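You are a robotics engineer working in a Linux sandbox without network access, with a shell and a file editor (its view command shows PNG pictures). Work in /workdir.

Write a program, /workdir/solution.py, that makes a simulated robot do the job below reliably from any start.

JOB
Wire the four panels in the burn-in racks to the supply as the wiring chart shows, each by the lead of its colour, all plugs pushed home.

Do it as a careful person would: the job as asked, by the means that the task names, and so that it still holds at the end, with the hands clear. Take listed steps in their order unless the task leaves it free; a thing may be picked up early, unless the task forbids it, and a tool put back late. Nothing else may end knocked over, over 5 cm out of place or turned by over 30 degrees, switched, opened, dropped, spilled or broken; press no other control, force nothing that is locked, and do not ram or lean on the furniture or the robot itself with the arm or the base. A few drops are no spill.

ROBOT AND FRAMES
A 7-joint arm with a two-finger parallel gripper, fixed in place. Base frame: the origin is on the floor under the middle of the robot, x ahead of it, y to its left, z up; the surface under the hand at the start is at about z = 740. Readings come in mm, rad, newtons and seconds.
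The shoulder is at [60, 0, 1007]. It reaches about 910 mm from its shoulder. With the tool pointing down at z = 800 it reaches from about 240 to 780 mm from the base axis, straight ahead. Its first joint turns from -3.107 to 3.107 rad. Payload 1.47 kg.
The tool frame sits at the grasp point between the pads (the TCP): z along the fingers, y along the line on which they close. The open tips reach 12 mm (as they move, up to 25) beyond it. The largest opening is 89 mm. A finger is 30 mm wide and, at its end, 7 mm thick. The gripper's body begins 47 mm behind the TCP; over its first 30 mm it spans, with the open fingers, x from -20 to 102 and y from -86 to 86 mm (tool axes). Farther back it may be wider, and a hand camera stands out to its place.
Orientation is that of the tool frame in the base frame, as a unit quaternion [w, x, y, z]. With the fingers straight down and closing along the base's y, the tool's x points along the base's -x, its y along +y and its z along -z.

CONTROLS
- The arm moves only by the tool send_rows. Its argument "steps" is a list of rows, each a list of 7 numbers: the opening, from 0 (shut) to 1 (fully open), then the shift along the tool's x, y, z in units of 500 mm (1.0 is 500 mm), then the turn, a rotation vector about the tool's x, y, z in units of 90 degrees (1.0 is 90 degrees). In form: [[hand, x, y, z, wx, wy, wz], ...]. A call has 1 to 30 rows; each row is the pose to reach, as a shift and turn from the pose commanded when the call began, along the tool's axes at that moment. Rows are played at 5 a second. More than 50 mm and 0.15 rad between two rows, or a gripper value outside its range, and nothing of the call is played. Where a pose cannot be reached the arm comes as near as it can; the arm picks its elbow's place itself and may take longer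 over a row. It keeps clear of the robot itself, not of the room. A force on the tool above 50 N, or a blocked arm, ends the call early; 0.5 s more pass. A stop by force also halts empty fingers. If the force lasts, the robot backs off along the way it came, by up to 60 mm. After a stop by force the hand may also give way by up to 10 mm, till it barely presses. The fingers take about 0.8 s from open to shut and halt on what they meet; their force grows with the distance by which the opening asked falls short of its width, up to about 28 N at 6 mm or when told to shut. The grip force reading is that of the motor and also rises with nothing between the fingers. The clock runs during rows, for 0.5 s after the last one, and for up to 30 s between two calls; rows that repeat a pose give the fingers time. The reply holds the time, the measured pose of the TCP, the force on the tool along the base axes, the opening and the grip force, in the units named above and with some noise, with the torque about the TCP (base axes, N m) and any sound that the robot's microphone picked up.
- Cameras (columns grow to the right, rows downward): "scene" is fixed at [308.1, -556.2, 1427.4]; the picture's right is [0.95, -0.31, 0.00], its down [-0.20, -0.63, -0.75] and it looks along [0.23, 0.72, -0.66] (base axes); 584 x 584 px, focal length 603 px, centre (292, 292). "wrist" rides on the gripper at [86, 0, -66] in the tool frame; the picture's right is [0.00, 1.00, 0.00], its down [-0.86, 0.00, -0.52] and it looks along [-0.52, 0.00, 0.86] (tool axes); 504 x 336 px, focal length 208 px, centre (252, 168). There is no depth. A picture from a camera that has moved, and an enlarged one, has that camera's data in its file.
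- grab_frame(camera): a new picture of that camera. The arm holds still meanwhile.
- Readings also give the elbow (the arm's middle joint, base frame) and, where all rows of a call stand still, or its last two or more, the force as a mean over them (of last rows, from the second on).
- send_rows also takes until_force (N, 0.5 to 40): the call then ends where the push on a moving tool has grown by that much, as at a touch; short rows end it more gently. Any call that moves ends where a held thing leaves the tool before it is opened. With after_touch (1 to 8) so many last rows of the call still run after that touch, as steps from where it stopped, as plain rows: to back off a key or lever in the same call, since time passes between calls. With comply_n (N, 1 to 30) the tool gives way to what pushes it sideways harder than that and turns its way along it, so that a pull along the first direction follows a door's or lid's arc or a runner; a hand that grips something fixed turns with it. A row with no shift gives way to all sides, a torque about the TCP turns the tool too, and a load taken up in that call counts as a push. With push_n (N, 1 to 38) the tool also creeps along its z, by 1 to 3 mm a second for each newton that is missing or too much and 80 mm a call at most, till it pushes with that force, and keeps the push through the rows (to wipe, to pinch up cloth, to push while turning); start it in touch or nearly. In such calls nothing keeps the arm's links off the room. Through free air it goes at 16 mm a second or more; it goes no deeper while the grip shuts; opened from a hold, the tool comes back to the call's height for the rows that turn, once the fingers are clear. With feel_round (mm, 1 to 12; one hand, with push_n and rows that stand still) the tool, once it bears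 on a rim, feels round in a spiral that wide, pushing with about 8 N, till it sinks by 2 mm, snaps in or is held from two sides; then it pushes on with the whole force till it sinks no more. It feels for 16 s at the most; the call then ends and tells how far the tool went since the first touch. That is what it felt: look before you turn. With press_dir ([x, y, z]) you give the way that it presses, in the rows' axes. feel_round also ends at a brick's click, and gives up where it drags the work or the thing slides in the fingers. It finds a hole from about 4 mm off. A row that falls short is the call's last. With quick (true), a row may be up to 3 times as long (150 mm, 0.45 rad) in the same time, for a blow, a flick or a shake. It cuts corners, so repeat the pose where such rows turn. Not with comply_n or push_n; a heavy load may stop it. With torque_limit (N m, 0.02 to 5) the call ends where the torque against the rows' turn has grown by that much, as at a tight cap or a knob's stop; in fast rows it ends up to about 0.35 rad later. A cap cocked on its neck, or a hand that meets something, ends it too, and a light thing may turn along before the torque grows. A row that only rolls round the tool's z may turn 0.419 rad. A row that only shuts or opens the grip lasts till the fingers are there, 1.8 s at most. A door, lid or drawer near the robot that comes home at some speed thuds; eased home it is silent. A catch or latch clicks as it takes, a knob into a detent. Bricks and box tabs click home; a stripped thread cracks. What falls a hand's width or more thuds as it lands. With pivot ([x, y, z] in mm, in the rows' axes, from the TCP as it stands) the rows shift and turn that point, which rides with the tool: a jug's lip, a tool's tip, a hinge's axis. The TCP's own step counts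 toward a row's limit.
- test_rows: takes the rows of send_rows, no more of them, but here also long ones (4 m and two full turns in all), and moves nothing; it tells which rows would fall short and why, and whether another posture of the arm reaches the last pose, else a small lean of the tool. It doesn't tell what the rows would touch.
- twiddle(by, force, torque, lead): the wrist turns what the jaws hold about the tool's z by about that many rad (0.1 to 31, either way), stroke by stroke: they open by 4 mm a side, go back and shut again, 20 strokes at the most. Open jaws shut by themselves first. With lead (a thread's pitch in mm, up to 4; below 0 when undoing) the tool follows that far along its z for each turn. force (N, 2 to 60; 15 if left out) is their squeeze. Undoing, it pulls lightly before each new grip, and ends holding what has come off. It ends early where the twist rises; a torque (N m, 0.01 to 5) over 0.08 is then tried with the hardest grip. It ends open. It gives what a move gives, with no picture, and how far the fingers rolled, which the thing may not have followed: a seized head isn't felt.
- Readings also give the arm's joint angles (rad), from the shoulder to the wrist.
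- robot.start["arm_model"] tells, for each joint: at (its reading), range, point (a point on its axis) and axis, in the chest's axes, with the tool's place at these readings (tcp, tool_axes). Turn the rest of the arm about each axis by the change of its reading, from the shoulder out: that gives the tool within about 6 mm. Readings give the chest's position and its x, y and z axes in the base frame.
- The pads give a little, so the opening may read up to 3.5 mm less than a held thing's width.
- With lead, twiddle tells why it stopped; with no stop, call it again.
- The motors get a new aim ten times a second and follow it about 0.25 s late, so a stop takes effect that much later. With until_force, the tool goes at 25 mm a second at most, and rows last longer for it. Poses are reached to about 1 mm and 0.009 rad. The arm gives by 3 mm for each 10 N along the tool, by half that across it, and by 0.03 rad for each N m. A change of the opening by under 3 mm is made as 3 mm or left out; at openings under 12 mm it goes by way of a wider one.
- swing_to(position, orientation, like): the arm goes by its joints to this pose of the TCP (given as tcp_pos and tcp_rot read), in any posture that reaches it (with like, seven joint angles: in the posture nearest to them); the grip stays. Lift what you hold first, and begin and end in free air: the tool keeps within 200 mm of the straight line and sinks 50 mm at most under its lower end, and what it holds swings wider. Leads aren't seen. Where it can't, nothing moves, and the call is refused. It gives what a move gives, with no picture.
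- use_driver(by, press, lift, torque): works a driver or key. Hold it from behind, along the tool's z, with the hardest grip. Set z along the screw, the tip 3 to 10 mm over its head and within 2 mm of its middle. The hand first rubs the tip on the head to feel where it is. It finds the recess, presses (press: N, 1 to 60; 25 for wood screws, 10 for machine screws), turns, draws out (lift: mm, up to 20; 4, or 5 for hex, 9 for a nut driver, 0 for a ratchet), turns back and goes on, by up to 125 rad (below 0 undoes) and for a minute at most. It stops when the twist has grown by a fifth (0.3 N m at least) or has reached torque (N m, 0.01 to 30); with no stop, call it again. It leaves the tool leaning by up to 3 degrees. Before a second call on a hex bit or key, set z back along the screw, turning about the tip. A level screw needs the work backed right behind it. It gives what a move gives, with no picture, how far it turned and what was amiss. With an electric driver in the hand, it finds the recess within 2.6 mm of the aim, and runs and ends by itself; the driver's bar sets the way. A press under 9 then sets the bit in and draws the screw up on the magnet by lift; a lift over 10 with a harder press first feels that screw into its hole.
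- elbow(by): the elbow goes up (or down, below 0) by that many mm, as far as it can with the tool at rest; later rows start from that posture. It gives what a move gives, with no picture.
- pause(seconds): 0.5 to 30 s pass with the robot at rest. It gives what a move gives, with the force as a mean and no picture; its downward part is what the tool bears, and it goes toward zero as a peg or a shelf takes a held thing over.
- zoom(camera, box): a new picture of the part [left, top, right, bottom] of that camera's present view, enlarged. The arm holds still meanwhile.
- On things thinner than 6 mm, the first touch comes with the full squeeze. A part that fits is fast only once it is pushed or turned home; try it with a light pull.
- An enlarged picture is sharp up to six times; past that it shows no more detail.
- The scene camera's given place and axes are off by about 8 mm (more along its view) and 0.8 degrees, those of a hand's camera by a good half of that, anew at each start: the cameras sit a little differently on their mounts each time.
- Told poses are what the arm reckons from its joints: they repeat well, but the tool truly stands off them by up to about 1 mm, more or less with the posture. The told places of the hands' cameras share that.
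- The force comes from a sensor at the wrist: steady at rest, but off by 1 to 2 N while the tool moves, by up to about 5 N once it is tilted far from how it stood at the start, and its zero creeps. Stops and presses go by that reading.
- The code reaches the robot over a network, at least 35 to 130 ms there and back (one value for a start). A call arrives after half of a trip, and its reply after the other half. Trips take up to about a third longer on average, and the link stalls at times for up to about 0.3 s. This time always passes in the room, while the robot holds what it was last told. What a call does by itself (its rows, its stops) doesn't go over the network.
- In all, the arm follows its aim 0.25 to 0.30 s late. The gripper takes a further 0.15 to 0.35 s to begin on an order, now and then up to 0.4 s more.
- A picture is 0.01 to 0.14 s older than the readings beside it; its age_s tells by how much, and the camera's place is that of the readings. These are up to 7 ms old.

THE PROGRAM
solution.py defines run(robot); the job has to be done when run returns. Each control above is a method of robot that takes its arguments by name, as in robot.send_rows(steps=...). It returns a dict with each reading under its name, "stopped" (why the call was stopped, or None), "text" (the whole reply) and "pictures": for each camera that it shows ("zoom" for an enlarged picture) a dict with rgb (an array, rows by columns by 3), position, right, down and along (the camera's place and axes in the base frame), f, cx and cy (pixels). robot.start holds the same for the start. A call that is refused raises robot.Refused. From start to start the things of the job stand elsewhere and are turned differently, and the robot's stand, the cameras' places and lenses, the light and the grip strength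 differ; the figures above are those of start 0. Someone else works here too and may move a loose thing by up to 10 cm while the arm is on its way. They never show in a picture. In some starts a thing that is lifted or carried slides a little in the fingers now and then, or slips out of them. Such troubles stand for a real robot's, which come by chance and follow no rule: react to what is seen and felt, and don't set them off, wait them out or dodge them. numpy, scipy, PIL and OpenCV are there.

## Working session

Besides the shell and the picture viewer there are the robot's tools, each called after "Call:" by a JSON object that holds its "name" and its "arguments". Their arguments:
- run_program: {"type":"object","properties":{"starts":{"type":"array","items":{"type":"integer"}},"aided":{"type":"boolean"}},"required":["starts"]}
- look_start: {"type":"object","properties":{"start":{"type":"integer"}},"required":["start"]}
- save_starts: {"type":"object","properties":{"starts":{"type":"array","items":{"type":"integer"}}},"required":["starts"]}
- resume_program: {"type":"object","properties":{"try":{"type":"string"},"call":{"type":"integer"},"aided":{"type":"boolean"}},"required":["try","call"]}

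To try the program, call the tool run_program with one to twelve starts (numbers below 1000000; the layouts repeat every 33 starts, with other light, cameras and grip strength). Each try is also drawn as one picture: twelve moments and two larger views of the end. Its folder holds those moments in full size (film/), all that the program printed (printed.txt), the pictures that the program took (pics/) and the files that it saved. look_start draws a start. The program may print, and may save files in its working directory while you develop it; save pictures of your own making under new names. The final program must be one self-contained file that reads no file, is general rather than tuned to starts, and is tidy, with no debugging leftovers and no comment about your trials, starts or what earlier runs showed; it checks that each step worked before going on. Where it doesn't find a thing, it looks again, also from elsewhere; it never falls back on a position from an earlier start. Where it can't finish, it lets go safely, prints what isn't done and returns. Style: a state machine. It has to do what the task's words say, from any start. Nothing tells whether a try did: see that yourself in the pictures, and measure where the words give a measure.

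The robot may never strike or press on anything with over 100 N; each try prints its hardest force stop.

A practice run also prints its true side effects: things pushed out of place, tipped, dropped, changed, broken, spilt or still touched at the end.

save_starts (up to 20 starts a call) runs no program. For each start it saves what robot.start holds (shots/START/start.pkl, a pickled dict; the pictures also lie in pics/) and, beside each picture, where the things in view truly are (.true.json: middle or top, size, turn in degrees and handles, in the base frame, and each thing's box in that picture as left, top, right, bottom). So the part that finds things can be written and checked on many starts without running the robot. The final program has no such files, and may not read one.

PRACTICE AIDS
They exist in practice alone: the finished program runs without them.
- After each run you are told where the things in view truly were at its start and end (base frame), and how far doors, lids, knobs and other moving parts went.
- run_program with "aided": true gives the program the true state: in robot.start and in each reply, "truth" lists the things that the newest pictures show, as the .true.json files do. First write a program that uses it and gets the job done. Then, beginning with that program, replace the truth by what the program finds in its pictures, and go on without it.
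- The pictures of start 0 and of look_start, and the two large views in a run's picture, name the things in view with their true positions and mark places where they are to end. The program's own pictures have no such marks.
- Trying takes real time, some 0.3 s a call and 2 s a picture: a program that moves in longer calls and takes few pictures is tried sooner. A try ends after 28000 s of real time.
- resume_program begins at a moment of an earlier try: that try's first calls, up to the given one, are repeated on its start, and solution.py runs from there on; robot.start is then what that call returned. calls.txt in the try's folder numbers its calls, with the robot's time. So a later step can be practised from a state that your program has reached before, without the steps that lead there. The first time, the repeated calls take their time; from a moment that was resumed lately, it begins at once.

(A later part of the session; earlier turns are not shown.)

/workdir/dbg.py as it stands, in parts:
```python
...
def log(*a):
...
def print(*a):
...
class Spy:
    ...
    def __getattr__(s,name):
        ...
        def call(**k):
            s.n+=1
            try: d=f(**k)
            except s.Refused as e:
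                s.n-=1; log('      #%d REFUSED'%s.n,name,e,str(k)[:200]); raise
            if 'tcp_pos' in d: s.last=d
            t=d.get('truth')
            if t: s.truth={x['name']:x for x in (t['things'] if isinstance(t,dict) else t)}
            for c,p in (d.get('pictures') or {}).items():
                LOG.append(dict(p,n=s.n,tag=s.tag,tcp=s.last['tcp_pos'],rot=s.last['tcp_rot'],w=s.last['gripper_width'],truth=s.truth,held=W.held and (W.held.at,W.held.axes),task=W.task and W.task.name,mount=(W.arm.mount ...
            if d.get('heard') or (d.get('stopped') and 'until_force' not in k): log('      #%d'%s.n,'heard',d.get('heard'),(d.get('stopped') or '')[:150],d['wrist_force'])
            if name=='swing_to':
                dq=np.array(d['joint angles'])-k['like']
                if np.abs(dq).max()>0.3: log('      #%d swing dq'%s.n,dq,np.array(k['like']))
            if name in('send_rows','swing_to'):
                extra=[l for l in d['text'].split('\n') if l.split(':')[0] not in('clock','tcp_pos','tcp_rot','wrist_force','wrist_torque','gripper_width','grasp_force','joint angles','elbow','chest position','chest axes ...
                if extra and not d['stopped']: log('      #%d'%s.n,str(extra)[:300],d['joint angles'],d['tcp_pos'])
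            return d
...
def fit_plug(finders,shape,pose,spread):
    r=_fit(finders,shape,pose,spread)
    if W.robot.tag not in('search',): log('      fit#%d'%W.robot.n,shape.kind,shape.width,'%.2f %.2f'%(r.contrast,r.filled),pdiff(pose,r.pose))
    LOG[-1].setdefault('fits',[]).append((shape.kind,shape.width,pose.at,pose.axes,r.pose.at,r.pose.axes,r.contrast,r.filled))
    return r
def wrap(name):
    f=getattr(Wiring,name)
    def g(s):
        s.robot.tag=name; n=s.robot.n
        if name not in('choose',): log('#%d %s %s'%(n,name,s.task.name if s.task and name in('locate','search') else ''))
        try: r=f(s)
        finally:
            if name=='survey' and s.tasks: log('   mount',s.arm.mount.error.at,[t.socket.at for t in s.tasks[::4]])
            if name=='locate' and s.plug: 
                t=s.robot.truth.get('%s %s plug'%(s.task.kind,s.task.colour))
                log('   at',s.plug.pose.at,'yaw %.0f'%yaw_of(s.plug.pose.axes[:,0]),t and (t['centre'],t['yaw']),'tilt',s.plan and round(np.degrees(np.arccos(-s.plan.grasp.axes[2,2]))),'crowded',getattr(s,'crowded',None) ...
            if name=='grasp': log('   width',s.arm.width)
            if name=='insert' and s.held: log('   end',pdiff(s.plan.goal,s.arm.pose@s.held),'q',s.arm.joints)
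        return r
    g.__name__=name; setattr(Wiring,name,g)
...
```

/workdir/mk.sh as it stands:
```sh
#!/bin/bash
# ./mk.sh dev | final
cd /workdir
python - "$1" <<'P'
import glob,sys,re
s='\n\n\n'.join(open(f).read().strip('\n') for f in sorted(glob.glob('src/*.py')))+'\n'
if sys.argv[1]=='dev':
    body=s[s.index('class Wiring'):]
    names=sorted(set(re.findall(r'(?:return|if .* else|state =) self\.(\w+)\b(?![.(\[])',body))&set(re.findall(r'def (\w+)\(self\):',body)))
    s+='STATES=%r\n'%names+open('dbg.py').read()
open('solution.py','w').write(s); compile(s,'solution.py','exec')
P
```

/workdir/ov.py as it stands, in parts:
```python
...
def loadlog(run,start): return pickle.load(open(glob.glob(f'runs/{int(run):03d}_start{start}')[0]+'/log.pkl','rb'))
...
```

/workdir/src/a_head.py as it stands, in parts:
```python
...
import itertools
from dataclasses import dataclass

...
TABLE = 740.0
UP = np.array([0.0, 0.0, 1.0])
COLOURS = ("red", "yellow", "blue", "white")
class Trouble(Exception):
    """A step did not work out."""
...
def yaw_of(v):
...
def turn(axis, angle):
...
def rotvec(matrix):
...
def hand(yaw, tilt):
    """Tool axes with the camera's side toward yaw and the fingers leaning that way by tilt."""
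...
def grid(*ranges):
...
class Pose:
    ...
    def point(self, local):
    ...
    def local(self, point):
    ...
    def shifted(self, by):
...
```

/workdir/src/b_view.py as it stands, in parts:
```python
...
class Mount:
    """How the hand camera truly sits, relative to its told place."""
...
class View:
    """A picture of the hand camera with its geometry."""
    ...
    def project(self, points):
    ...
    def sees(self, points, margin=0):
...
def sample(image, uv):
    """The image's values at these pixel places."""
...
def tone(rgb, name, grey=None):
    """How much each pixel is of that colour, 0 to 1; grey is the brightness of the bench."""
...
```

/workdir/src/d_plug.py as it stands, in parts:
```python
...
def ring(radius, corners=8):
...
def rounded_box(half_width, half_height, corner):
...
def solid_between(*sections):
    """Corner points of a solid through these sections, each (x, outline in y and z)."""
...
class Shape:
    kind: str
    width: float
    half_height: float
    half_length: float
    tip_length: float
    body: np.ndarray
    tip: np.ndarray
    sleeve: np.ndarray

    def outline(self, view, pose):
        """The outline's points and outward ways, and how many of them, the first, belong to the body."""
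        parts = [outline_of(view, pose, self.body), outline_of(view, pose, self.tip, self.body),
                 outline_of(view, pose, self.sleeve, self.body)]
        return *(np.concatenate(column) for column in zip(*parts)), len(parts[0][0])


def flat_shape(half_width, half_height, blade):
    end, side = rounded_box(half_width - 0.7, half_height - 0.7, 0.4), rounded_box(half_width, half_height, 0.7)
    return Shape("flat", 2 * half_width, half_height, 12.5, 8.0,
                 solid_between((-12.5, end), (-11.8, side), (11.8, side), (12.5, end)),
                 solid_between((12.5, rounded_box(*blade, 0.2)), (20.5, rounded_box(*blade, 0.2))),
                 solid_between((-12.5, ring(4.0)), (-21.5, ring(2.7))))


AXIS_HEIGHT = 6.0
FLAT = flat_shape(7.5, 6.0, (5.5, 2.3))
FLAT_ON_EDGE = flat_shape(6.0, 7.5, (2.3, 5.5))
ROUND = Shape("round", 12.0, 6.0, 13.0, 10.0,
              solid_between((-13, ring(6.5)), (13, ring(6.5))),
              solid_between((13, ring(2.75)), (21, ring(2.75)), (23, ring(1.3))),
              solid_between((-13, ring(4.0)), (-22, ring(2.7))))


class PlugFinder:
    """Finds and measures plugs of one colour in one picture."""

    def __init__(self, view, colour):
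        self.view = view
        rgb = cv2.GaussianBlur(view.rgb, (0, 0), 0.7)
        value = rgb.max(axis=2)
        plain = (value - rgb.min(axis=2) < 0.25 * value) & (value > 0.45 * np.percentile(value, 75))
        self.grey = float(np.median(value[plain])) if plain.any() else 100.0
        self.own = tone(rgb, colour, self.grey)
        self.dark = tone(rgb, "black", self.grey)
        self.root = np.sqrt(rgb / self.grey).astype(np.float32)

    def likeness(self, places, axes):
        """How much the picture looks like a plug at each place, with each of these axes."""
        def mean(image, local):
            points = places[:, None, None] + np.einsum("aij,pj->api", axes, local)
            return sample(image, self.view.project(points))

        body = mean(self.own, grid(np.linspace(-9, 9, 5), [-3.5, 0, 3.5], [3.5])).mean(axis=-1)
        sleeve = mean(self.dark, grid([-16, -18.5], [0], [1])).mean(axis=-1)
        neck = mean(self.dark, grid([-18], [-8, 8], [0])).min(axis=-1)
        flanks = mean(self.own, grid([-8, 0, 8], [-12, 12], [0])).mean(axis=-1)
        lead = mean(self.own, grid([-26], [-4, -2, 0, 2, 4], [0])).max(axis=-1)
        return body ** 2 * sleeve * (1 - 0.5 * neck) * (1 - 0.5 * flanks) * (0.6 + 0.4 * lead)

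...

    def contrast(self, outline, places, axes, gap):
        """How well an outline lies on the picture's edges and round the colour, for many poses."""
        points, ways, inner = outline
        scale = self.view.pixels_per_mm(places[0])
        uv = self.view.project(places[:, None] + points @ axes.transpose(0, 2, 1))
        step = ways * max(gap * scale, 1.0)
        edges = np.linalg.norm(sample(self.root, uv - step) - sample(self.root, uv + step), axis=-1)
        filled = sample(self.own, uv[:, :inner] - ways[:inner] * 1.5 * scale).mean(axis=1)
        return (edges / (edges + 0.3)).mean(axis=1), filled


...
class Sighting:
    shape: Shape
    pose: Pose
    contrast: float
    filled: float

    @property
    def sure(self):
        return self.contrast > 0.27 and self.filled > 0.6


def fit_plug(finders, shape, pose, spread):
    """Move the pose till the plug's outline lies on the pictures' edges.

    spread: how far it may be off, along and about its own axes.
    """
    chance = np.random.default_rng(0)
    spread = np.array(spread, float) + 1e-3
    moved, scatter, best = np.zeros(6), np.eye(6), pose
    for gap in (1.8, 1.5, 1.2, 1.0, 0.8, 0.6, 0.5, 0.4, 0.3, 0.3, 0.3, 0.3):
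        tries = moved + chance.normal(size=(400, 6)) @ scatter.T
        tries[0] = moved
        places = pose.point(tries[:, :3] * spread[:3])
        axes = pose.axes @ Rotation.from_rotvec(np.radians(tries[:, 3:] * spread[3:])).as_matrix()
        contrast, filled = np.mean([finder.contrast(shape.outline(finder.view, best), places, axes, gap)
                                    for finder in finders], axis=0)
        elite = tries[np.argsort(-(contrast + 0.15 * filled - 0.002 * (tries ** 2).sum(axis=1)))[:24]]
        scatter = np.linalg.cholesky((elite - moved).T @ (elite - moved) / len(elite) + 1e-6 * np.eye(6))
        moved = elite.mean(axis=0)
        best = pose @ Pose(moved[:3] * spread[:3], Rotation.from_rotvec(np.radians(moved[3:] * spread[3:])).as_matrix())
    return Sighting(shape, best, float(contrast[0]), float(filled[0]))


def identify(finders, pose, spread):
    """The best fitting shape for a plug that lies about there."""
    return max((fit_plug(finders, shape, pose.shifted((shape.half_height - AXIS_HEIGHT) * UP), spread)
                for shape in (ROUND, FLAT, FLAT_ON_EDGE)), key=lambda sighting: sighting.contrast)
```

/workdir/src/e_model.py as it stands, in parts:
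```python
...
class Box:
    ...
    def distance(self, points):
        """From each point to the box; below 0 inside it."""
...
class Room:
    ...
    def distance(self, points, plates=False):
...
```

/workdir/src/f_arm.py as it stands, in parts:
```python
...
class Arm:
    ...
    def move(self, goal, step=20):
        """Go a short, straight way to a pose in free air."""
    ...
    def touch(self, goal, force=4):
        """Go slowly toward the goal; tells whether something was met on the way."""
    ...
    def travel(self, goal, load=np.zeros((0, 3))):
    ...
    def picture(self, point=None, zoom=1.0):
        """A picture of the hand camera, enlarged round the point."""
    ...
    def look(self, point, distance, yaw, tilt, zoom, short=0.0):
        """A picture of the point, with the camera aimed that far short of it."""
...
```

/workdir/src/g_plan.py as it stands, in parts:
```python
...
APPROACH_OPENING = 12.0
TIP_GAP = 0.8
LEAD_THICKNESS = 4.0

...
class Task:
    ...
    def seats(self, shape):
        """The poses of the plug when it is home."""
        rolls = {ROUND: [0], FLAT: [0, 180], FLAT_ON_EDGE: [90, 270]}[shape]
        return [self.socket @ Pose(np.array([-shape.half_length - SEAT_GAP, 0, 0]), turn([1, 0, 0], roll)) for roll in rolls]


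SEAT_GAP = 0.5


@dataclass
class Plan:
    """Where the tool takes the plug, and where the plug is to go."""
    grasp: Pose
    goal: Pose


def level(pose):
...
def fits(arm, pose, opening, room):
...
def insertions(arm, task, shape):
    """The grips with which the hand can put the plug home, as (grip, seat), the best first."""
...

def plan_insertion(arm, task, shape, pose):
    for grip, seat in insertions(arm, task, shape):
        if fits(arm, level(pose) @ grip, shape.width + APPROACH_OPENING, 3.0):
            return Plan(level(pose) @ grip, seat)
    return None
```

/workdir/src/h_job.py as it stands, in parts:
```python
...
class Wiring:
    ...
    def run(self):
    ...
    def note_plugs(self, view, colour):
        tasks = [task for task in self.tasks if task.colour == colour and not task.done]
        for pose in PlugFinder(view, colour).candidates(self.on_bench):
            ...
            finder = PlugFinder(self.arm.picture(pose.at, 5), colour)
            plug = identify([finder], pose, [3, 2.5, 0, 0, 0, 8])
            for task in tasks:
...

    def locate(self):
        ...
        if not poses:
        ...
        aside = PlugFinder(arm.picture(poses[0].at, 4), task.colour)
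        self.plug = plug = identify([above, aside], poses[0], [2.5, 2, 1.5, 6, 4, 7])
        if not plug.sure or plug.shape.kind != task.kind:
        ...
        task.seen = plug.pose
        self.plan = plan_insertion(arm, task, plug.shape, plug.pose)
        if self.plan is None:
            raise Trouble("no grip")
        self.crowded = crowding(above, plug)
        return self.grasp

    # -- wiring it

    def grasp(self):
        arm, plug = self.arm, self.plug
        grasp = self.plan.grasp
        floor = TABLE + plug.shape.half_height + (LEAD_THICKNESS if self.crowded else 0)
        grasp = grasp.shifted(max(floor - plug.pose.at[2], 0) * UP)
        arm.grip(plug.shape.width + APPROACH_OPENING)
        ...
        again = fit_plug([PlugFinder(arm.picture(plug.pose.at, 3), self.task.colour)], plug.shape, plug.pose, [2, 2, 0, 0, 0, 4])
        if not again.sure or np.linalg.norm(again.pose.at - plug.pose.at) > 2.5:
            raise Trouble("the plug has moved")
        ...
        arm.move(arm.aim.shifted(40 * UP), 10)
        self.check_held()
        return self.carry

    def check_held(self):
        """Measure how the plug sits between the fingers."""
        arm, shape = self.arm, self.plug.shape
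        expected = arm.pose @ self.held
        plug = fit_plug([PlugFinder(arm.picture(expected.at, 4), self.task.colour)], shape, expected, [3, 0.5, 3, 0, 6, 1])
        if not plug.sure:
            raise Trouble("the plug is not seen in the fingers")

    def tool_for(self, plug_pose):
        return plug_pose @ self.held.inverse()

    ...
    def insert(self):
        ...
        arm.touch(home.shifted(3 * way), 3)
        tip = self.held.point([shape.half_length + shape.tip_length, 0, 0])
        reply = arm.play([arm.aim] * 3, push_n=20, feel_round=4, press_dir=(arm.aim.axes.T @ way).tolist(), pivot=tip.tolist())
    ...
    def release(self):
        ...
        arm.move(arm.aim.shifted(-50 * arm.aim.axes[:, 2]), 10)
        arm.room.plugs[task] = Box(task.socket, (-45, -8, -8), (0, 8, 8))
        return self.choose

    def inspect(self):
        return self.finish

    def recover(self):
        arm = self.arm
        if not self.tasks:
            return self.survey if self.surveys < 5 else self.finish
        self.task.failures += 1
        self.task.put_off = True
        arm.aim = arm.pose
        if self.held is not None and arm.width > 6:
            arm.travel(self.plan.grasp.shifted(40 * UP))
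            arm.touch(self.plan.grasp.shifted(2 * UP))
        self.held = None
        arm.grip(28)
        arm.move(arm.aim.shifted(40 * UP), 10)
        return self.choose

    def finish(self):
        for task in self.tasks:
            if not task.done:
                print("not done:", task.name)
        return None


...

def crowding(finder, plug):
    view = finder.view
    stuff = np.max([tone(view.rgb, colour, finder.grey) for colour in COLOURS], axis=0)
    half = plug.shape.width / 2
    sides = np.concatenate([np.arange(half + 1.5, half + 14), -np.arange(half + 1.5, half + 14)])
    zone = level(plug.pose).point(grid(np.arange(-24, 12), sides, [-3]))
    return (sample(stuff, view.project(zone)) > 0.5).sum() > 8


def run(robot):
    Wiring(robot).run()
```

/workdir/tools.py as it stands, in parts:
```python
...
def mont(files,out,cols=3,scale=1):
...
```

```bash
cd /workdir; python - <<'E'
s=open('src/d_plug.py').read()
a=s.index("def flat_shape("); b=s.index("class PlugFinder")
s=s[:a]+'''def flat_shape(half_width, half_height, blade):
    end, side = rounded_box(half_width - 0.6, half_height - 0.6, 0.4), rounded_box(half_width, half_height, 0.9)
    return Shape("flat", 2 * half_width, half_height, 7.0,
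                 solid_between((-12.9, end), (-12.3, side), (12.3, side), (12.9, end)),
                 solid_between((HALF_LENGTH, rounded_box(*blade, 0.2)), (19.8, rounded_box(*blade, 0.2))))


AXIS_HEIGHT, HALF_LENGTH = 6.0, 13.0
SLEEVE = solid_between((-HALF_LENGTH, ring(4.0)), (-22, ring(2.9)))
FLAT = flat_shape(7.5, 6.0, (5.1, 2.0))
FLAT_ON_EDGE = flat_shape(6.0, 7.5, (2.0, 5.1))
ROUND = Shape("round", 12.0, 6.0, 10.0,
              solid_between((-HALF_LENGTH, ring(6.0)), (HALF_LENGTH, ring(6.0))),
              solid_between((HALF_LENGTH, ring(2.6)), (21, ring(2.6)), (22.6, ring(1.5))))


'''+s[b:]
s=s.replace("    half_length: float\n","").replace("    sleeve: np.ndarray\n","").replace("self.sleeve, self.body","SLEEVE, self.body")
s=s.replace('''    def contrast(self, outline''','''    def coloured(self, pose):
        """How much of the top of a plug's body has the right colour."""
        return float(sample(self.own, self.view.project(pose.point(grid(np.arange(-10, 11, 2), [-2, 0, 2], [5])))).mean())

    def contrast(self, outline''')
s=s.replace("    filled: float\n","    coloured: float\n").replace("self.filled > 0.6","self.coloured > 0.4")
s=s.replace("float(contrast[0]), float(filled[0]))","float(contrast[0]), max(finder.coloured(best) for finder in finders))")
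s=s.replace('''    return max((fit_plug(finders, shape, pose.shifted((shape.half_height - AXIS_HEIGHT) * UP), spread)
                for shape in (ROUND, FLAT, FLAT_ON_EDGE)), key=lambda sighting: sighting.contrast)''','''    fits = []
    for shape in (ROUND, FLAT, FLAT_ON_EDGE):
        lying = pose.shifted((shape.half_height - AXIS_HEIGHT) * UP)
        fits.append(fit_plug(finders[:1], shape, lying, [3, 2.5, 0, 0, 0, 8]))
        if len(finders) > 1:
            fits[-1] = fit_plug(finders, shape, fits[-1].pose, [0.8, 0.8, 1.5, 5, 4, 2])
    return max(fits, key=lambda sighting: sighting.contrast)''').replace("def identify(finders, pose, spread):","def identify(finders, pose):")
open('src/d_plug.py','w').write(s)

s=open('src/g_plan.py').read()
s=s.replace("-shape.half_length - SEAT_GAP","-HALF_LENGTH").replace("SEAT_GAP = 0.5\n\n\n","")
s=s.replace('''    """Where the tool takes the plug, and where the plug is to go."""
    grasp: Pose
    goal: Pose
''','''    """Where the tool takes the plug, and where the plug is to go: home, or to a better place on the bench."""
    grasp: Pose
    goal: Pose
    home: bool
''')
s=s.replace("- 11.5\n","- 12.0\n")
a=s.index("def plan_insertion(")
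s=s[:a]+'''def plan_insertion(arm, options, shape, pose):
    for grip, seat in options:
        if fits(arm, level(pose) @ grip, shape.width + APPROACH_OPENING, 3.0):
            return Plan(level(pose) @ grip, seat, True)
    return None


def plan_shift(arm, task, plug, clutter, anchor):
    """Take the plug from above and lay it, flat, on a free spot from where it can be put home."""
    opening, shape = plug.shape.width + APPROACH_OPENING, FLAT if plug.shape is FLAT_ON_EDGE else plug.shape
    grips = [Pose(np.array([along, 0, 25 + TIP_GAP - plug.shape.half_height]), hand(yaw, 0))
             for along in (0, -8, 8, -16) for yaw in (0, 180)]
    grips = [grip for grip in grips if fits(arm, level(plug.pose) @ grip, opening, 2.0)]
    options, start = insertions(arm, task, shape), yaw_of(plug.pose.axes[:, 0])
    choices = grid(np.arange(-150, 151, 15), np.arange(-150, 151, 15), np.arange(-150, 151, 30))
    far = np.linalg.norm(choices[:, :2], axis=1)
    footprint = grid(np.arange(-30, 31, 3), np.arange(-24, 25, 3), [-3])
    for x, y, yaw in choices[np.argsort(np.abs(far - 45) + 0.7 * np.abs(choices[:, 2]))][:1500]:
        spot = Pose(np.array([plug.pose.at[0] + x, plug.pose.at[1] + y, TABLE + AXIS_HEIGHT]), turn(UP, start + yaw))
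        if (np.hypot(x, y) < 25 or np.linalg.norm(spot.at - anchor) > LEAD_REACH or spot.axes[0, 0] < -0.45
                or arm.room.distance(spot.at, plates=True) < 45 or clutter(spot.point(footprint)).sum() > 2):
            continue
        grip = next((grip for grip in grips if fits(arm, spot @ grip, opening, 10.0)), None)
        if grip and plan_insertion(arm, options, shape, spot):
            return Plan(level(plug.pose) @ grip, spot, False)
    return None
'''
s=s.replace("LEAD_THICKNESS = 4.0","LEAD_THICKNESS, LEAD_REACH = 4.0, 420.0")
open('src/g_plan.py','w').write(s)

s=open('src/h_job.py').read()
s=s.replace("identify([finder], pose, [3, 2.5, 0, 0, 0, 8])","identify([finder], pose)").replace("identify([above, aside], poses[0], [2.5, 2, 1.5, 6, 4, 7])","identify([above, aside], poses[0])")
s=s.replace('''        self.plan = plan_insertion(arm, task, plug.shape, plug.pose)
        if self.plan is None:
            raise Trouble("no grip")
        self.crowded = crowding(above, plug)
        return self.grasp
''','''        self.crowded = crowding(above, plug)
        self.plan = plan_insertion(arm, insertions(arm, task, plug.shape), plug.shape, plug.pose)
        if self.plan is None:
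            wide = PlugFinder(arm.picture(), task.colour)
            other = next(other for other in self.tasks if other.colour == task.colour and other is not task)
            self.plan = plan_shift(arm, task, plug, wide.clutter, other.socket.at if other.done else plug.pose.at)
        if self.plan is None:
            raise Trouble("the hand cannot get at the plug")
        return self.grasp
''')
s=s.replace('''        self.check_held()
        return self.carry
''','''        self.check_held()
        return self.carry if self.plan.home else self.lay_down

    def lay_down(self):
        arm, spot = self.arm, self.plan.goal
        arm.travel(self.tool_for(spot).shifted(40 * UP))
        arm.move(self.tool_for(spot).shifted(12 * UP))
        arm.touch(self.tool_for(spot).shifted(0.5 * UP))
        arm.grip(self.plug.shape.width + APPROACH_OPENING)
        self.held, self.task.seen = None, spot
        arm.move(arm.aim.shifted(45 * UP))
        return self.locate
''')
s=s.replace("        if not plug.sure:\n            raise Trouble(\"the plug is not seen in the fingers\")","        if plug.contrast < 0.25:\n            raise Trouble(\"the plug is not seen in the fingers\")")
s=s.replace("        if not again.sure or np.linalg","        if again.contrast < 0.24 or np.linalg")
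s=s.replace("shape.half_length + shape.tip_length","HALF_LENGTH + shape.tip_length")
s=s.replace("Box(task.socket, (-45, -8, -8), (0, 8, 8))","Box(task.socket, (-65, -8, -8), (0, 8, 8))")
a=s.index("    def inspect(self):"); b=s.index("    def recover(")
s=s[:a]+'''    def inspect(self):
        """Check by sight that every plug is home."""
        for task in self.tasks:
            if task.done:
                out = self.sticks_out(task)
        return self.finish

    def sticks_out(self, task):
        """How far the plug stands out of its socket; None if it is not seen there."""
        shape = ROUND if task.kind == "round" else FLAT
        seat = task.seats(shape)[0]
        for turned in (0, 35, -35):
            if shape is ROUND:
                view = self.arm.look(seat.at, 210, turned, 38, 4)
            else:
                view = self.arm.look(seat.at, 190, yaw_of(seat.at) + turned, 60, 4, short=70)
            finder = PlugFinder(view, task.colour)
            plug = max((fit_plug([finder], replace(shape, tip=shape.body), seat.shifted(-out * seat.axes[:, 0]), [2, 0.4, 0.4, 3, 1.5, 1.5])
                        for out in (0, 4, 8)), key=lambda plug: plug.contrast)
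            if plug.contrast > 0.27:
                return -seat.local(plug.pose.at)[0]
        return None

'''+s[b:]
a=s.index("def crowding("); b=s.index("def run(robot)")
s=s[:a]+'''def crowding(finder, plug):
    half = plug.shape.width / 2
    sides = np.concatenate([np.arange(half + 1.5, half + 14), -np.arange(half + 1.5, half + 14)])
    return finder.clutter(level(plug.pose).point(grid(np.arange(-24, 12), sides, [-3]))).sum() > 8


'''+s[b:]
open('src/h_job.py','w').write(s)
s=open('src/d_plug.py').read()
s=s.replace('''    def likeness(self''','''    @functools.cached_property
    def leads(self):
        return {colour: tone(self.rgb, colour, self.grey) for colour in COLOURS}

    def clutter(self, points):
        """Whether a lead or a plug is seen at each point, or the point is out of sight."""
        uv = self.view.project(points)
        return np.any([sample(lead, uv) > 0.5 for lead in self.leads.values()], axis=0) | ~self.view.sees(points)

    def likeness(self''')
s=s.replace("        rgb = cv2.GaussianBlur(view.rgb, (0, 0), 0.7)","        self.rgb = rgb = cv2.GaussianBlur(view.rgb, (0, 0), 0.7)")
open('src/d_plug.py','w').write(s)
s=open('src/a_head.py').read()
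s=s.replace("import dataclass","import dataclass, replace")
open('src/a_head.py','w').write(s)
s=open('dbg.py').read()
s=s.replace("r.filled","r.coloured")
s=s.replace("    if W.robot.tag not in('search',): log(","    if W.robot.tag not in('search',) and list(spread)!=[3,2.5,0,0,0,8]: log(")
s=s.replace("        try: r=f(s)\n","""        if name=='release' and s.task.kind=='flat' and SHOTS: shots(s)
        try:
            r=f(s)
            if name=='release' and s.task.kind=='flat' and SHOTS: shots(s)
""")
s=s.replace("def wrap(name):","""SHOTS=1
def shots(s):
    s.arm.picture(); v=View(s.robot.start['pictures']['scene'],Mount()); u=np.clip(v.project(s.task.socket.at+[0,0,30]),60,524).astype(int)
    s.robot.zoom(camera='scene',box=[int(u[0])-60,int(u[1])-60,int(u[0])+60,int(u[1])+60])
def wrap(name):""")
open('dbg.py','w').write(s)
E
./mk.sh dev
```

```text
(no output)
```

Call:
{"name": "run_program", "arguments": {"starts": [0,5], "aided": true}}

```text
start 0: the program ran to its end; ended at 164 s after 122 calls; force stops 0; side effects: none; picture: runs/017_start0/film.png
truly, at the start (base frame, mm): red test lead middle [572.0, 33.0, 742.0]; flat red plug middle [533.0, -225.0, 746.0], turned -122.0 degrees; round red plug middle [609.0, 292.0, 746.0], turned -7.0 degrees; yellow test lead middle [483.0, 270.0, 742.0]; flat yellow plug middle [524.0, 527.0, 746.0], turned -150.0 degrees; round yellow plug middle [442.0, 11.0, 746.0], turned -7.0 degrees; blue test lead middle [481.0, 99.0, 742.0]; flat blue plug middle [430.0, -157.0, 746.0], turned -135.0 degrees; round blue plug middle [532.0, 356.0, 746.0], turned -10.0 degrees; white test lead middle [595.0, 208.0, 743.0]; flat white plug middle [567.0, 464.0, 746.0], turned 15.0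 degrees; round white plug middle [677.0, -38.0, 746.0], turned -160.0 degrees
truly, at the end (base frame, mm): red test lead middle [572.0, 33.0, 742.0]; flat red plug middle [533.0, -225.0, 746.0], turned -120.0 degrees; round red plug middle [609.0, 292.0, 746.0], turned 15.0 degrees; yellow test lead middle [515.0, 277.0, 751.0]; round yellow plug middle [642.0, 106.0, 780.0], turned 59.0 degrees; blue test lead middle [481.0, 99.0, 742.0]; flat blue plug middle [430.0, -157.0, 746.0], turned -145.0 degrees; round blue plug middle [532.0, 356.0, 746.0], turned -10.0 degrees; white test lead middle [565.0, 238.0, 757.0]; flat white plug middle [536.0, 436.0, 746.0], turned -108.0 degrees; round white plug middle [642.0, 202.0, 780.0], turned -88.0 degrees; wiring chart middle [882.0, 126.0, 908.0], turned -87.0 degrees
solution.py:1223: RuntimeWarning: invalid value encountered in arccos
  log('   at',s.plug.pose.at,'yaw %.0f'%yaw_of(s.plug.pose.axes[:,0]),t and (t['centre'],t['yaw']),'tilt',s.plan and round(np.degrees(np.arccos(-s.plan.grasp.axes[2,2]))),'crowded',getattr(s,'crowded',None))
CRASH                                                                                                   ~~~~~^^^^^^^^^^^^^^^^^^^^^^^^^^^^^^^^^^^^^^^^^^^^^^^^
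ValueError: cannot convert float NaN to integer

done 2 fails [0, 0, 0, 0, 0, 0, 0, 0] calls 122 clock 164.1 cpu 6

start 5: the program ran to its end; ended at 473 s after 330 calls; force stops 1, the hardest at 63 N; side effects: none; picture: runs/017_start5/film.png
truly, at the start (base frame, mm): red test lead middle [560.0, 0.0, 742.0]; flat red plug middle [601.0, -254.0, 746.0], turned -89.0 degrees; round red plug middle [496.0, 252.0, 746.0], turned 11.0 degrees; yellow test lead middle [506.0, 132.0, 742.0]; flat yellow plug middle [467.0, 389.0, 746.0], turned -116.0 degrees; round yellow plug middle [551.0, -125.0, 746.0], turned 6.0 degrees; blue test lead middle [583.0, 19.0, 744.0]; flat blue plug middle [485.0, -215.0, 746.0], turned 151.0 degrees; round blue plug middle [625.0, 266.0, 746.0], turned 6.0 degrees; white test lead middle [584.0, 189.0, 742.0]; flat white plug middle [558.0, 448.0, 746.0], turned -96.0 degrees; round white plug middle [611.0, -71.0, 746.0], turned 8.0 degrees; terminal block middle [563.0, -518.0, 764.0], turned -90.0 degrees; striped relay middle [615.0, -516.0, 764.0], turned -90.0 degrees; heat sink middle [667.0, -520.0, 775.0], turned -90.0 degrees; pink kitting pad middle [615.0, -568.0, 749.0], turned -90.0 degrees
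truly, at the end (base frame, mm): red test lead middle [644.0, 17.0, 797.0]; flat red plug middle [735.0, -125.0, 789.0], turned 90.0 degrees; round red plug middle [692.0, 58.0, 780.0], turned -90.0 degrees; yellow test lead middle [649.0, 292.0, 800.0]; flat yellow plug middle [735.0, 485.0, 791.0], turned 89.0 degrees; round yellow plug middle [692.0, 106.0, 780.0], turned 95.0 degrees; blue test lead middle [682.0, -16.0, 801.0]; flat blue plug middle [736.0, -207.0, 789.0], turned 89.0 degrees; round blue plug middle [692.0, 154.0, 780.0], turned 90.0 degrees; white test lead middle [490.0, 140.0, 755.0]; flat white plug middle [349.0, 223.0, 747.0], turned 119.0 degrees; round white plug middle [692.0, 202.0, 780.0], turned 94.0 degrees; wiring chart middle [931.0, 125.0, 908.0], turned -88.0 degrees; heat sink middle [667.0, -520.0, 775.0], turned -90.0 degrees
done 8 fails [0, 0, 0, 0, 1, 1, 0, 0] calls 330 clock 473.0 cpu 17
```

```bash
cd /workdir; sed -i 's/np.arccos(-s.plan.grasp.axes\[2,2\])/np.arccos(min(1,-s.plan.grasp.axes[2,2]))/' dbg.py; awk '/locate yellow lead to panel A/{p=1} p' runs/017_start5/log.txt | cut -c1-190 | grep -v "round 12\|flat 12" | head -120
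```

```text
#131 locate yellow lead to panel A
      fit#137 flat 15.0 0.52 1.00 [ 0.5 -0.1 -1.2] [-1.2  0.6 -0. ]
   at [462.1 419.1 744.8] yaw 97 ([463.0, 418.0, 746.0], -159.0) tilt 35 crowded False
#137 grasp 
      fit#141 flat 15.0 0.54 1.00 [-0.4 -0.3 -0. ] [ 0. -0.  0.]
      fit#145 flat 15.0 0.46 1.00 [-0.7  0.4 -1.5] [-0.   3.4 -0. ]
   width 15.1
#145 carry 
      fit#149 flat 15.0 0.43 1.00 [-0.4 -0.7 -1.7] [0.  7.8 1.6]
#149 insert 
      #152 heard None stopped in row 3: it sank and bears again, or is held from two sides; the commanded pose is now the measured one [-1.0, 0.4, 2.4]
   end [-34.9   0.6   0.4] [ 0.1 -0.1  0.2] q [ 0.4  1.3 -0.   0.6  1.1  1.   1.5]
!! insert: the plug stayed 4.1 mm short
#153 recover 
#159 search blue lead to panel D
#165 locate blue lead to panel D
      fit#170 flat 15.0 0.45 1.00 [ 0.5 -0.2 -1.1] [-2.7  1.5 -0.3]
   at [ 504.6 -158.6  744.9] yaw -117 ([506.0, -157.0, 746.0], 156.0) tilt 55 crowded False
#170 grasp 
      fit#174 flat 15.0 0.53 0.99 [-0.  -0.3 -0. ] [-0.   0.   0.3]
      fit#178 flat 15.0 0.43 0.93 [ 0.3 -0.4 -1. ] [0.  2.8 0.1]
   width 14.8
#178 carry 
      fit#183 flat 15.0 0.44 1.00 [ 0.2  0.6 -3.7] [ 0.   4.1 -0.5]
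#183 insert 
      #186 heard snap stopped in row 3: it sank and bears again, or is held from two sides; the commanded pose is now the measured one [2.7, -0.4, 0.3]
   end [ 1.1 -0.2 -0.7] [ 0.2  0.9 -0.4] q [-0.1  1.  -0.   1.2 -0.7  1.  -1.3]
#186 release 
#192 locate yellow lead to panel A
      fit#200 flat 15.0 0.43 1.00 [ 0.4 -0.1  0.9] [-2.1 -3.9  0. ]
   at [472.8 420.5 746.9] yaw 50 ([472.0, 420.0, 748.0], 107.0) tilt 35 crowded False
#200 grasp 
      fit#206 flat 15.0 0.44 1.00 [-0.5 -0.2  0. ] [-0. -0.  0.]
      fit#210 flat 15.0 0.47 1.00 [-0.8  0.2 -2.2] [ 0.   3.4 -0.2]
   width 14.8
#210 carry 
      fit#217 flat 15.0 0.50 1.00 [-0.8 -0.7 -4.5] [-0.   6.   0.6]
#217 insert 
      #220 heard snap stopped in row 3: it sank and bears again, or is held from two sides; the commanded pose is now the measured one [-1.4, 0.4, 0.7]
   end [-1.6 -0.1 -0.2] [-0.3  1.   0.2] q [0.4 1.4 0.1 0.5 1.1 1.  1.4]
#220 release 
#226 search white lead to panel B
#235 locate white lead to panel B
      fit#241 flat 15.0 0.57 1.00 [ 0.3 -0.1 -0.6] [-0.8 -1.1  0.3]
   at [557.6 445.4 745.4] yaw 95 ([558.0, 444.0, 746.0], 10.0) tilt 55 crowded False
#241 grasp 
      fit#247 flat 15.0 0.58 0.75 [-0.1 -0.1  0. ] [ 0.   0.  -0.3]
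      fit#251 flat 15.0 0.33 0.45 [-0.3  0.3 -9.9] [-0.   3.6 -1.6]
   width 14.8
#251 carry 
      fit#258 flat 15.0 0.39 0.00 [ 0.7 -0.8 -3.9] [-0.  -4.   0.9]
#258 insert 
      #262 heard None stopped in row 3: it sank and bears again, or is held from two sides; the commanded pose is now the measured one [0.7, 1.8, 1.4]
   end [-2.2  0.1  2.7] [0.5 1.6 0.1] q [0.3 1.2 0.1 0.7 0.7 1.  1.6]
#262 release 
      #267 heard None stopped in row 3: the force on the tool passed its limit at 63 N (the readings are from after the stop); the commanded pose is now the measured one [-1.5, 1.3, 0.4]
!! release: a move ended early: stopped in row 3: the force on the tool passed its limit at 63 N (the readings are from after the stop); the commanded pose is now the measured one
#267 recover 
      #268 ['stops so far: 1, the hardest at 63 N'] [0.284, 1.122, 0.122, 0.874, 0.7, 1.035, 1.532] [724.2, 373.1, 831.4]
      #269 ['stops so far: 1, the hardest at 63 N'] [0.286, 1.07, 0.112, 0.855, 0.682, 1.089, 1.585] [724.9, 372.8, 872.0]
      #270 ['stops so far: 1, the hardest at 63 N'] [0.271, 1.077, 0.131, 0.857, 0.702, 1.087, 1.555] [726.0, 373.2, 872.9]
#270 search red lead to panel C
      #271 ['stops so far: 1, the hardest at 63 N'] [0.307, 0.403, 0.079, 1.799, 0.524, 0.773, 1.016] [603.8, 283.7, 900.5]
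      #272 ['stops so far: 1, the hardest at 63 N'] [0.353, -0.131, 0.045, 2.313, 0.131, 0.663, 0.801] [501.6, 198.2, 958.4]
      #273 ['stops so far: 1, the hardest at 63 N'] [0.424, -0.705, 0.026, 2.571, -0.216, 0.888, 0.553] [402.2, 129.7, 1042.2]
      #274 heard thud  [1.2, -0.1, -0.2]
      #274 ['stops so far: 1, the hardest at 63 N'] [0.424, -0.702, 0.028, 2.571, -0.216, 0.887, 0.555] [402.9, 130.3, 1041.3]
      #276 ['stops so far: 1, the hardest at 63 N'] [0.754, -0.445, -0.002, 2.374, -0.354, 0.93, 0.929] [398.7, 244.7, 1040.1]
      #277 ['stops so far: 1, the hardest at 63 N'] [0.915, -0.138, 0.028, 2.08, -0.419, 0.976, 1.145] [402.7, 360.1, 1041.6]
      #279 ['stops so far: 1, the hardest at 63 N'] [0.62, -0.548, 0.051, 2.449, -0.239, 0.99, 0.778] [381.8, 202.3, 1032.5]
      #280 ['stops so far: 1, the hardest at 63 N'] [0.185, -0.82, 0.019, 2.628, -0.052, 0.997, 0.229] [381.3, 56.3, 1032.7]
      #281 ['stops so far: 1, the hardest at 63 N'] [-0.326, -0.752, -0.028, 2.604, 0.166, 0.887, -0.429] [402.7, -99.7, 1041.0]
#283 locate red lead to panel C
      #284 ['stops so far: 1, the hardest at 63 N'] [-0.223, -0.187, -0.009, 2.452, -0.358, 0.695, 0.822] [473.7, -133.2, 920.4]
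      #285 ['stops so far: 1, the hardest at 63 N'] [-0.124, 0.396, -0.023, 1.995, -0.782, 0.768, 1.899] [590.2, -162.5, 835.0]
      #287 ['stops so far: 1, the hardest at 63 N'] [-0.117, 0.157, -0.054, 2.335, -0.873, 0.688, 1.993] [501.3, -153.8, 835.1]
      fit#288 flat 15.0 0.52 1.00 [-0.1  0.1 -0.7] [-0.4  0.8  0. ]
   at [ 594.1 -202.8  745.3] yaw -84 ([594.0, -202.0, 746.0], -175.0) tilt 65 crowded False
#288 grasp 
      #289 ['stops so far: 1, the hardest at 63 N'] [-0.117, 0.157, -0.054, 2.335, -0.873, 0.688, 1.993] [501.2, -153.8, 835.0]
      #290 ['stops so far: 1, the hardest at 63 N'] [0.042, 0.641, -0.051, 1.93, -1.391, 1.127, 2.506] [593.4, -192.3, 804.9]
      #291 ['stops so far: 1, the hardest at 63 N'] [0.047, 0.705, -0.056, 1.909, -1.408, 1.117, 2.552] [592.9, -191.8, 778.5]
      fit#292 flat 15.0 0.50 1.00 [ 0.6 -0.5  0. ] [ 0.   0.  -0.3]
      #293 ['stops so far: 1, the hardest at 63 N'] [0.049, 0.742, -0.058, 1.892, -1.414, 1.11, 2.573] [593.2, -191.8, 764.8]
      #294 ['stops so far: 1, the hardest at 63 N'] [0.049, 0.742, -0.058, 1.892, -1.414, 1.11, 2.573] [593.3, -191.8, 764.9]
      #295 ['stops so far: 1, the hardest at 63 N'] [0.051, 0.639, -0.058, 1.934, -1.389, 1.124, 2.506] [592.8, -191.6, 804.7]
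      fit#296 flat 15.0 0.43 1.00 [ 2.5 -0.9 -5.7] [-0.  -2.5  0.9]
   width 15.1
#296 carry 
      #297 ['stops so far: 1, the hardest at 63 N'] [0.035, 0.649, -0.063, 1.806, -1.164, 1.103, 1.536] [609.4, -186.3, 814.0]
      #298 ['stops so far: 1, the hardest at 63 N'] [0.017, 0.691, -0.058, 1.648, -0.93, 1.089, 0.567] [637.7, -169.6, 817.6]
      #299 ['stops so far: 1, the hardest at 63 N'] [-0.003, 0.768, -0.037, 1.436, -0.691, 1.1, -0.417] [679.7, -141.6, 822.6]
      #300 ['stops so far: 1, the hardest at 63 N'] [-0.023, 0.881, -0.01, 1.166, -0.463, 1.121, -1.395] [735.0, -105.6, 834.1]
      fit#301 flat 15.0 0.38 0.99 [ 1.7  0.7 -3.5] [ 0.  -7.2  0.4]
#301 insert 
      #302 ['stops so far: 1, the hardest at 63 N'] [-0.023, 0.911, -0.014, 1.178, -0.469, 1.084, -1.377] [734.6, -105.9, 811.7]
      #304 heard snap stopped in row 3: it sank and bears again, or is held from two sides; the commanded pose is now the measured one [1.6, 0.2, 0.2]
   end [ 0.4 -0.1 -0.2] [-0.9  0.9 -1.4] q [-0.   0.9 -0.   1.2 -0.5  1.  -1.3]
#304 release 
      #307 ['stops so far: 1, the hardest at 63 N'] [-0.017, 0.906, -0.024, 1.234, -0.496, 1.014, -1.347] [734.5, -105.7, 798.6]
      #308 ['stops so far: 1, the hardest at 63 N'] [0.012, 0.838, -0.01, 1.222, -0.482, 1.103, -1.354] [733.2, -84.0, 842.8]
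#310 inspect 
      #311 ['stops so far: 1, the hardest at 63 N'] [0.012, 0.794, -0.005, 1.187, -0.469, 1.176, -1.389] [732.7, -84.5, 882.4]
      #312 ['stops so far: 1, the hardest at 63 N'] [0.323, 0.468, -0.281, 1.866, -0.192, 0.501, -0.667] [690.1, 17.5, 864.3]
      #313 ['stops so far: 1, the hardest at 63 N'] [0.791, 0.314, -0.578, 2.293, 0.129, -0.059, 0.164] [639.9, 105.8, 883.6]
      #314 ['stops so far: 1, the hardest at 63 N'] [0.792, 0.314, -0.578, 2.293, 0.129, -0.058, 0.164] [640.0, 106.1, 883.5]
      #316 ['stops so far: 1, the hardest at 63 N'] [1.009, 0.407, -0.693, 2.171, -0.272, 0.037, 0.707] [639.4, 201.8, 883.0]
      #318 ['stops so far: 1, the hardest at 63 N'] [0.499, 0.262, -0.363, 2.323, 0.175, -0.082, 0.0] [639.9, 57.7, 883.6]
      #320 ['stops so far: 1, the hardest at 63 N'] [0.962, 0.37, -0.684, 2.244, 0.019, -0.021, 0.365] [640.3, 154.5, 883.3]
      #322 ['stops so far: 1, the hardest at 63 N'] [0.667, 0.717, 0.005, 2.035, 0.127, -0.66, -0.059] [612.0, 404.2, 847.3]
      fit#323 flat 15.0 0.42 1.00 [-0.6 -0.3 -0.1] [-0.4  1.1  1.5]
      fit#323 flat 15.0 0.39 1.00 [ 3.  -0.4  0.1] [-2.  -0.   0.2]
      fit#323 flat 15.0 0.41 1.00 [ 7.3 -0.4  0.1] [-0.5  0.9  1.5]
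      #324 ['stops so far: 1, the hardest at 63 N'] [0.585, 0.637, -0.003, 2.217, 0.098, -0.759, -0.028] [605.9, 332.2, 846.9]
      fit#325 flat 15.0 0.35 0.00 [2.9 0.  1. ] [ 3.6 -3.8  0.2]
      fit#325 flat 15.0 0.29 0.04 [ 6.4 -0.3 -0.6] [-2.7  5.4  0.1]
      fit#325 flat 15.0 0.29 0.03 [ 5.2 -0.8 -0.8] [-0.8  0.2  0.7]
      #326 ['stops so far: 1, the hardest at 63 N'] [0.173, 0.52, 0.007, 2.498, 0.075, -0.922, -0.019] [615.5, 82.2, 846.8]
      #327 ['stops so far: 1, the hardest at 63 N'] [-0.325, 0.518, -0.009, 2.508, -0.068, -0.932, 0.016] [593.4, -167.2, 847.0]
      fit#328 flat 15.0 0.43 1.00 [ 0.2  0.3 -0.4] [ 1.8 -0.8  0.6]
```

```bash
cd /workdir; sed -i "s/'mean force','heard'/'stops so far','mean force','heard'/" dbg.py; cat > raw.py <<'E'
"""raw.py RUN START n1 n2 ...: whole pictures"""
import sys
from ov import *
L=loadlog(sys.argv[1],sys.argv[2]); ims=[]
for a in sys.argv[3:]:
    p=[p for p in L if p['n']<=int(a)][-1]; im=np.asarray(p['rgb'],float); im=np.clip(im*min(2.5,230/np.percentile(im,99)),0,255).astype(np.uint8)
    if im.shape[0]>400: im=cv2.resize(im,(336,336),interpolation=cv2.INTER_AREA)
    im=np.ascontiguousarray(im); cv2.putText(im,'%d %s'%(p['n'],p['tag']),(4,16),0,0.5,(0,255,255)); ims.append(im)
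mont(ims,'v/a.png',min(3,len(ims)))
E
python raw.py 17 5 149 221 222 226 251 258 263 264 323
```

```text
(no output)
```

View /workdir/v/a.png

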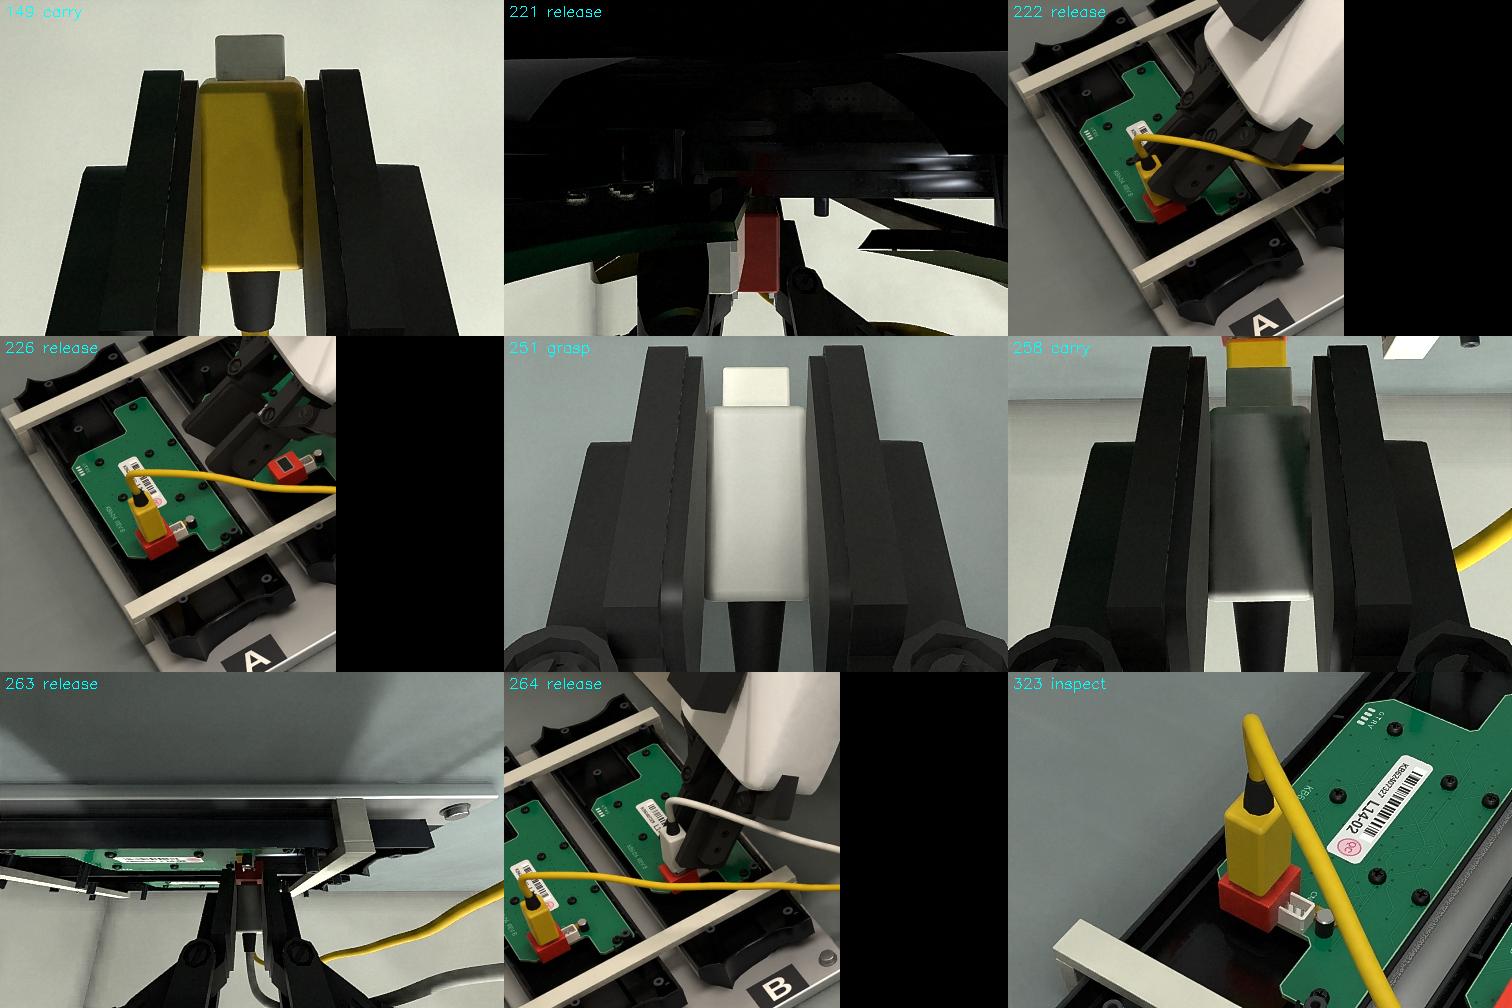

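```bash
cd /workdir; cat > held.py <<'E'
import sys
from ov import *
np.set_printoptions(precision=1)
for s in sys.argv[2:]:
  L=loadlog(sys.argv[1],s)
  for p in L:
    if p['tag'] in('grasp','carry','insert') and p['held'] and p.get('fits'):
        f=p['fits'][-1]; P0=Pose(f[2],f[3]); P=Pose(f[4],f[5]); t=p['truth'].get('%s %s plug'%(f[0],p['task'].split()[0]))
        if t: print(s,p['n'],p['tag'],f[0],p['task'].split()[0],'true',P0.local(t['centre']),'dtilt %.0f'%(t.get('tilt',0)-np.degrees(np.arccos(abs(P0.axes[2,0])))),'fit',P0.local(P.at),'%.1f'%np.degrees(rotvec(P0.axes.T@P.axes))[1],'c %.2f'%f[6])
E
python held.py 17 0 5; python ov.py 17 5 178 183 210 217 251 258 296 301
```

```text
0 83 grasp round yellow true [ 0.7 -0.7  0.6] dtilt 1 fit [-2.8  0.8 -1.3] -2.2 c 0.49
0 86 carry round yellow true [ 0.1 -0.3  1.2] dtilt -1 fit [-0.1  0.4 -0.1] -2.2 c 0.48
0 106 grasp round white true [ 0.2 -0.7 -1.1] dtilt 1 fit [-2.8  0.6  0.4] 4.9 c 0.35
0 111 carry round white true [-0.3 -0.1 -1.2] dtilt 1 fit [-0.   0.6 -1.9] -1.1 c 0.46
5 52 grasp round yellow true [ 0.7 -0.6  0.9] dtilt 1 fit [-3.7 -0.7 -2.7] -0.9 c 0.49
5 55 carry round yellow true [ 0.  -0.2  1.3] dtilt 0 fit [-2.6 -0.3 -1.6] 1.2 c 0.51
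5 74 grasp round white true [ 0.1 -0.2  0.7] dtilt 0 fit [-0.9 -0.3 -0.2] -0.1 c 0.43
5 79 carry round white true [-0.2 -0.2  0.6] dtilt 0 fit [ 0.1 -0.2  1.3] -3.6 c 0.49
5 98 grasp round red true [ 0.5 -0.2  0.7] dtilt 1 fit [-1.5  0.2 -0.9] -0.6 c 0.54
5 103 carry round red true [-0.4 -0.3  0.6] dtilt 2 fit [-2.2 -0.4 -1. ] -1.7 c 0.51
5 122 grasp round blue true [-0.1 -0.1  0.7] dtilt 1 fit [-3.1  0.4 -1.5] -2.4 c 0.41
5 126 carry round blue true [ 0.1 -0.2  0.5] dtilt -1 fit [-1.4 -0.3 -0.8] -0.4 c 0.48
5 145 grasp flat yellow true [-1.6 -0.   1.4] dtilt 1 fit [-0.7  0.4 -1.5] 3.4 c 0.46
5 149 carry flat yellow true [-1.8 -0.2  1. ] dtilt 1 fit [-0.4 -0.7 -1.7] 7.8 c 0.43
5 178 grasp flat blue true [-2.5  0.4  1.4] dtilt 1 fit [ 0.3 -0.4 -1. ] 2.8 c 0.43
5 183 carry flat blue true [-1.9 -0.5  0.9] dtilt 2 fit [ 0.2  0.6 -3.7] 4.1 c 0.44
5 210 grasp flat yellow true [-0.4  0.   1.1] dtilt 9 fit [-0.8  0.2 -2.2] 3.4 c 0.47
5 217 carry flat yellow true [-1.  -0.3  1. ] dtilt 1 fit [-0.8 -0.7 -4.5] 6.0 c 0.50
5 251 grasp flat white true [-1.4 -0.2  0.8] dtilt 1 fit [-0.3  0.3 -9.9] 3.6 c 0.33
5 258 carry flat white true [-1.2  0.1  1.4] dtilt 1 fit [ 0.7 -0.8 -3.9] -4.0 c 0.39
5 296 grasp flat red true [-1.5  0.2  0.9] dtilt 1 fit [ 2.5 -0.9 -5.7] -2.5 c 0.43
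5 301 carry flat red true [-1.1  0.1  1. ] dtilt 1 fit [ 1.7  0.7 -3.5] -7.2 c 0.38
```

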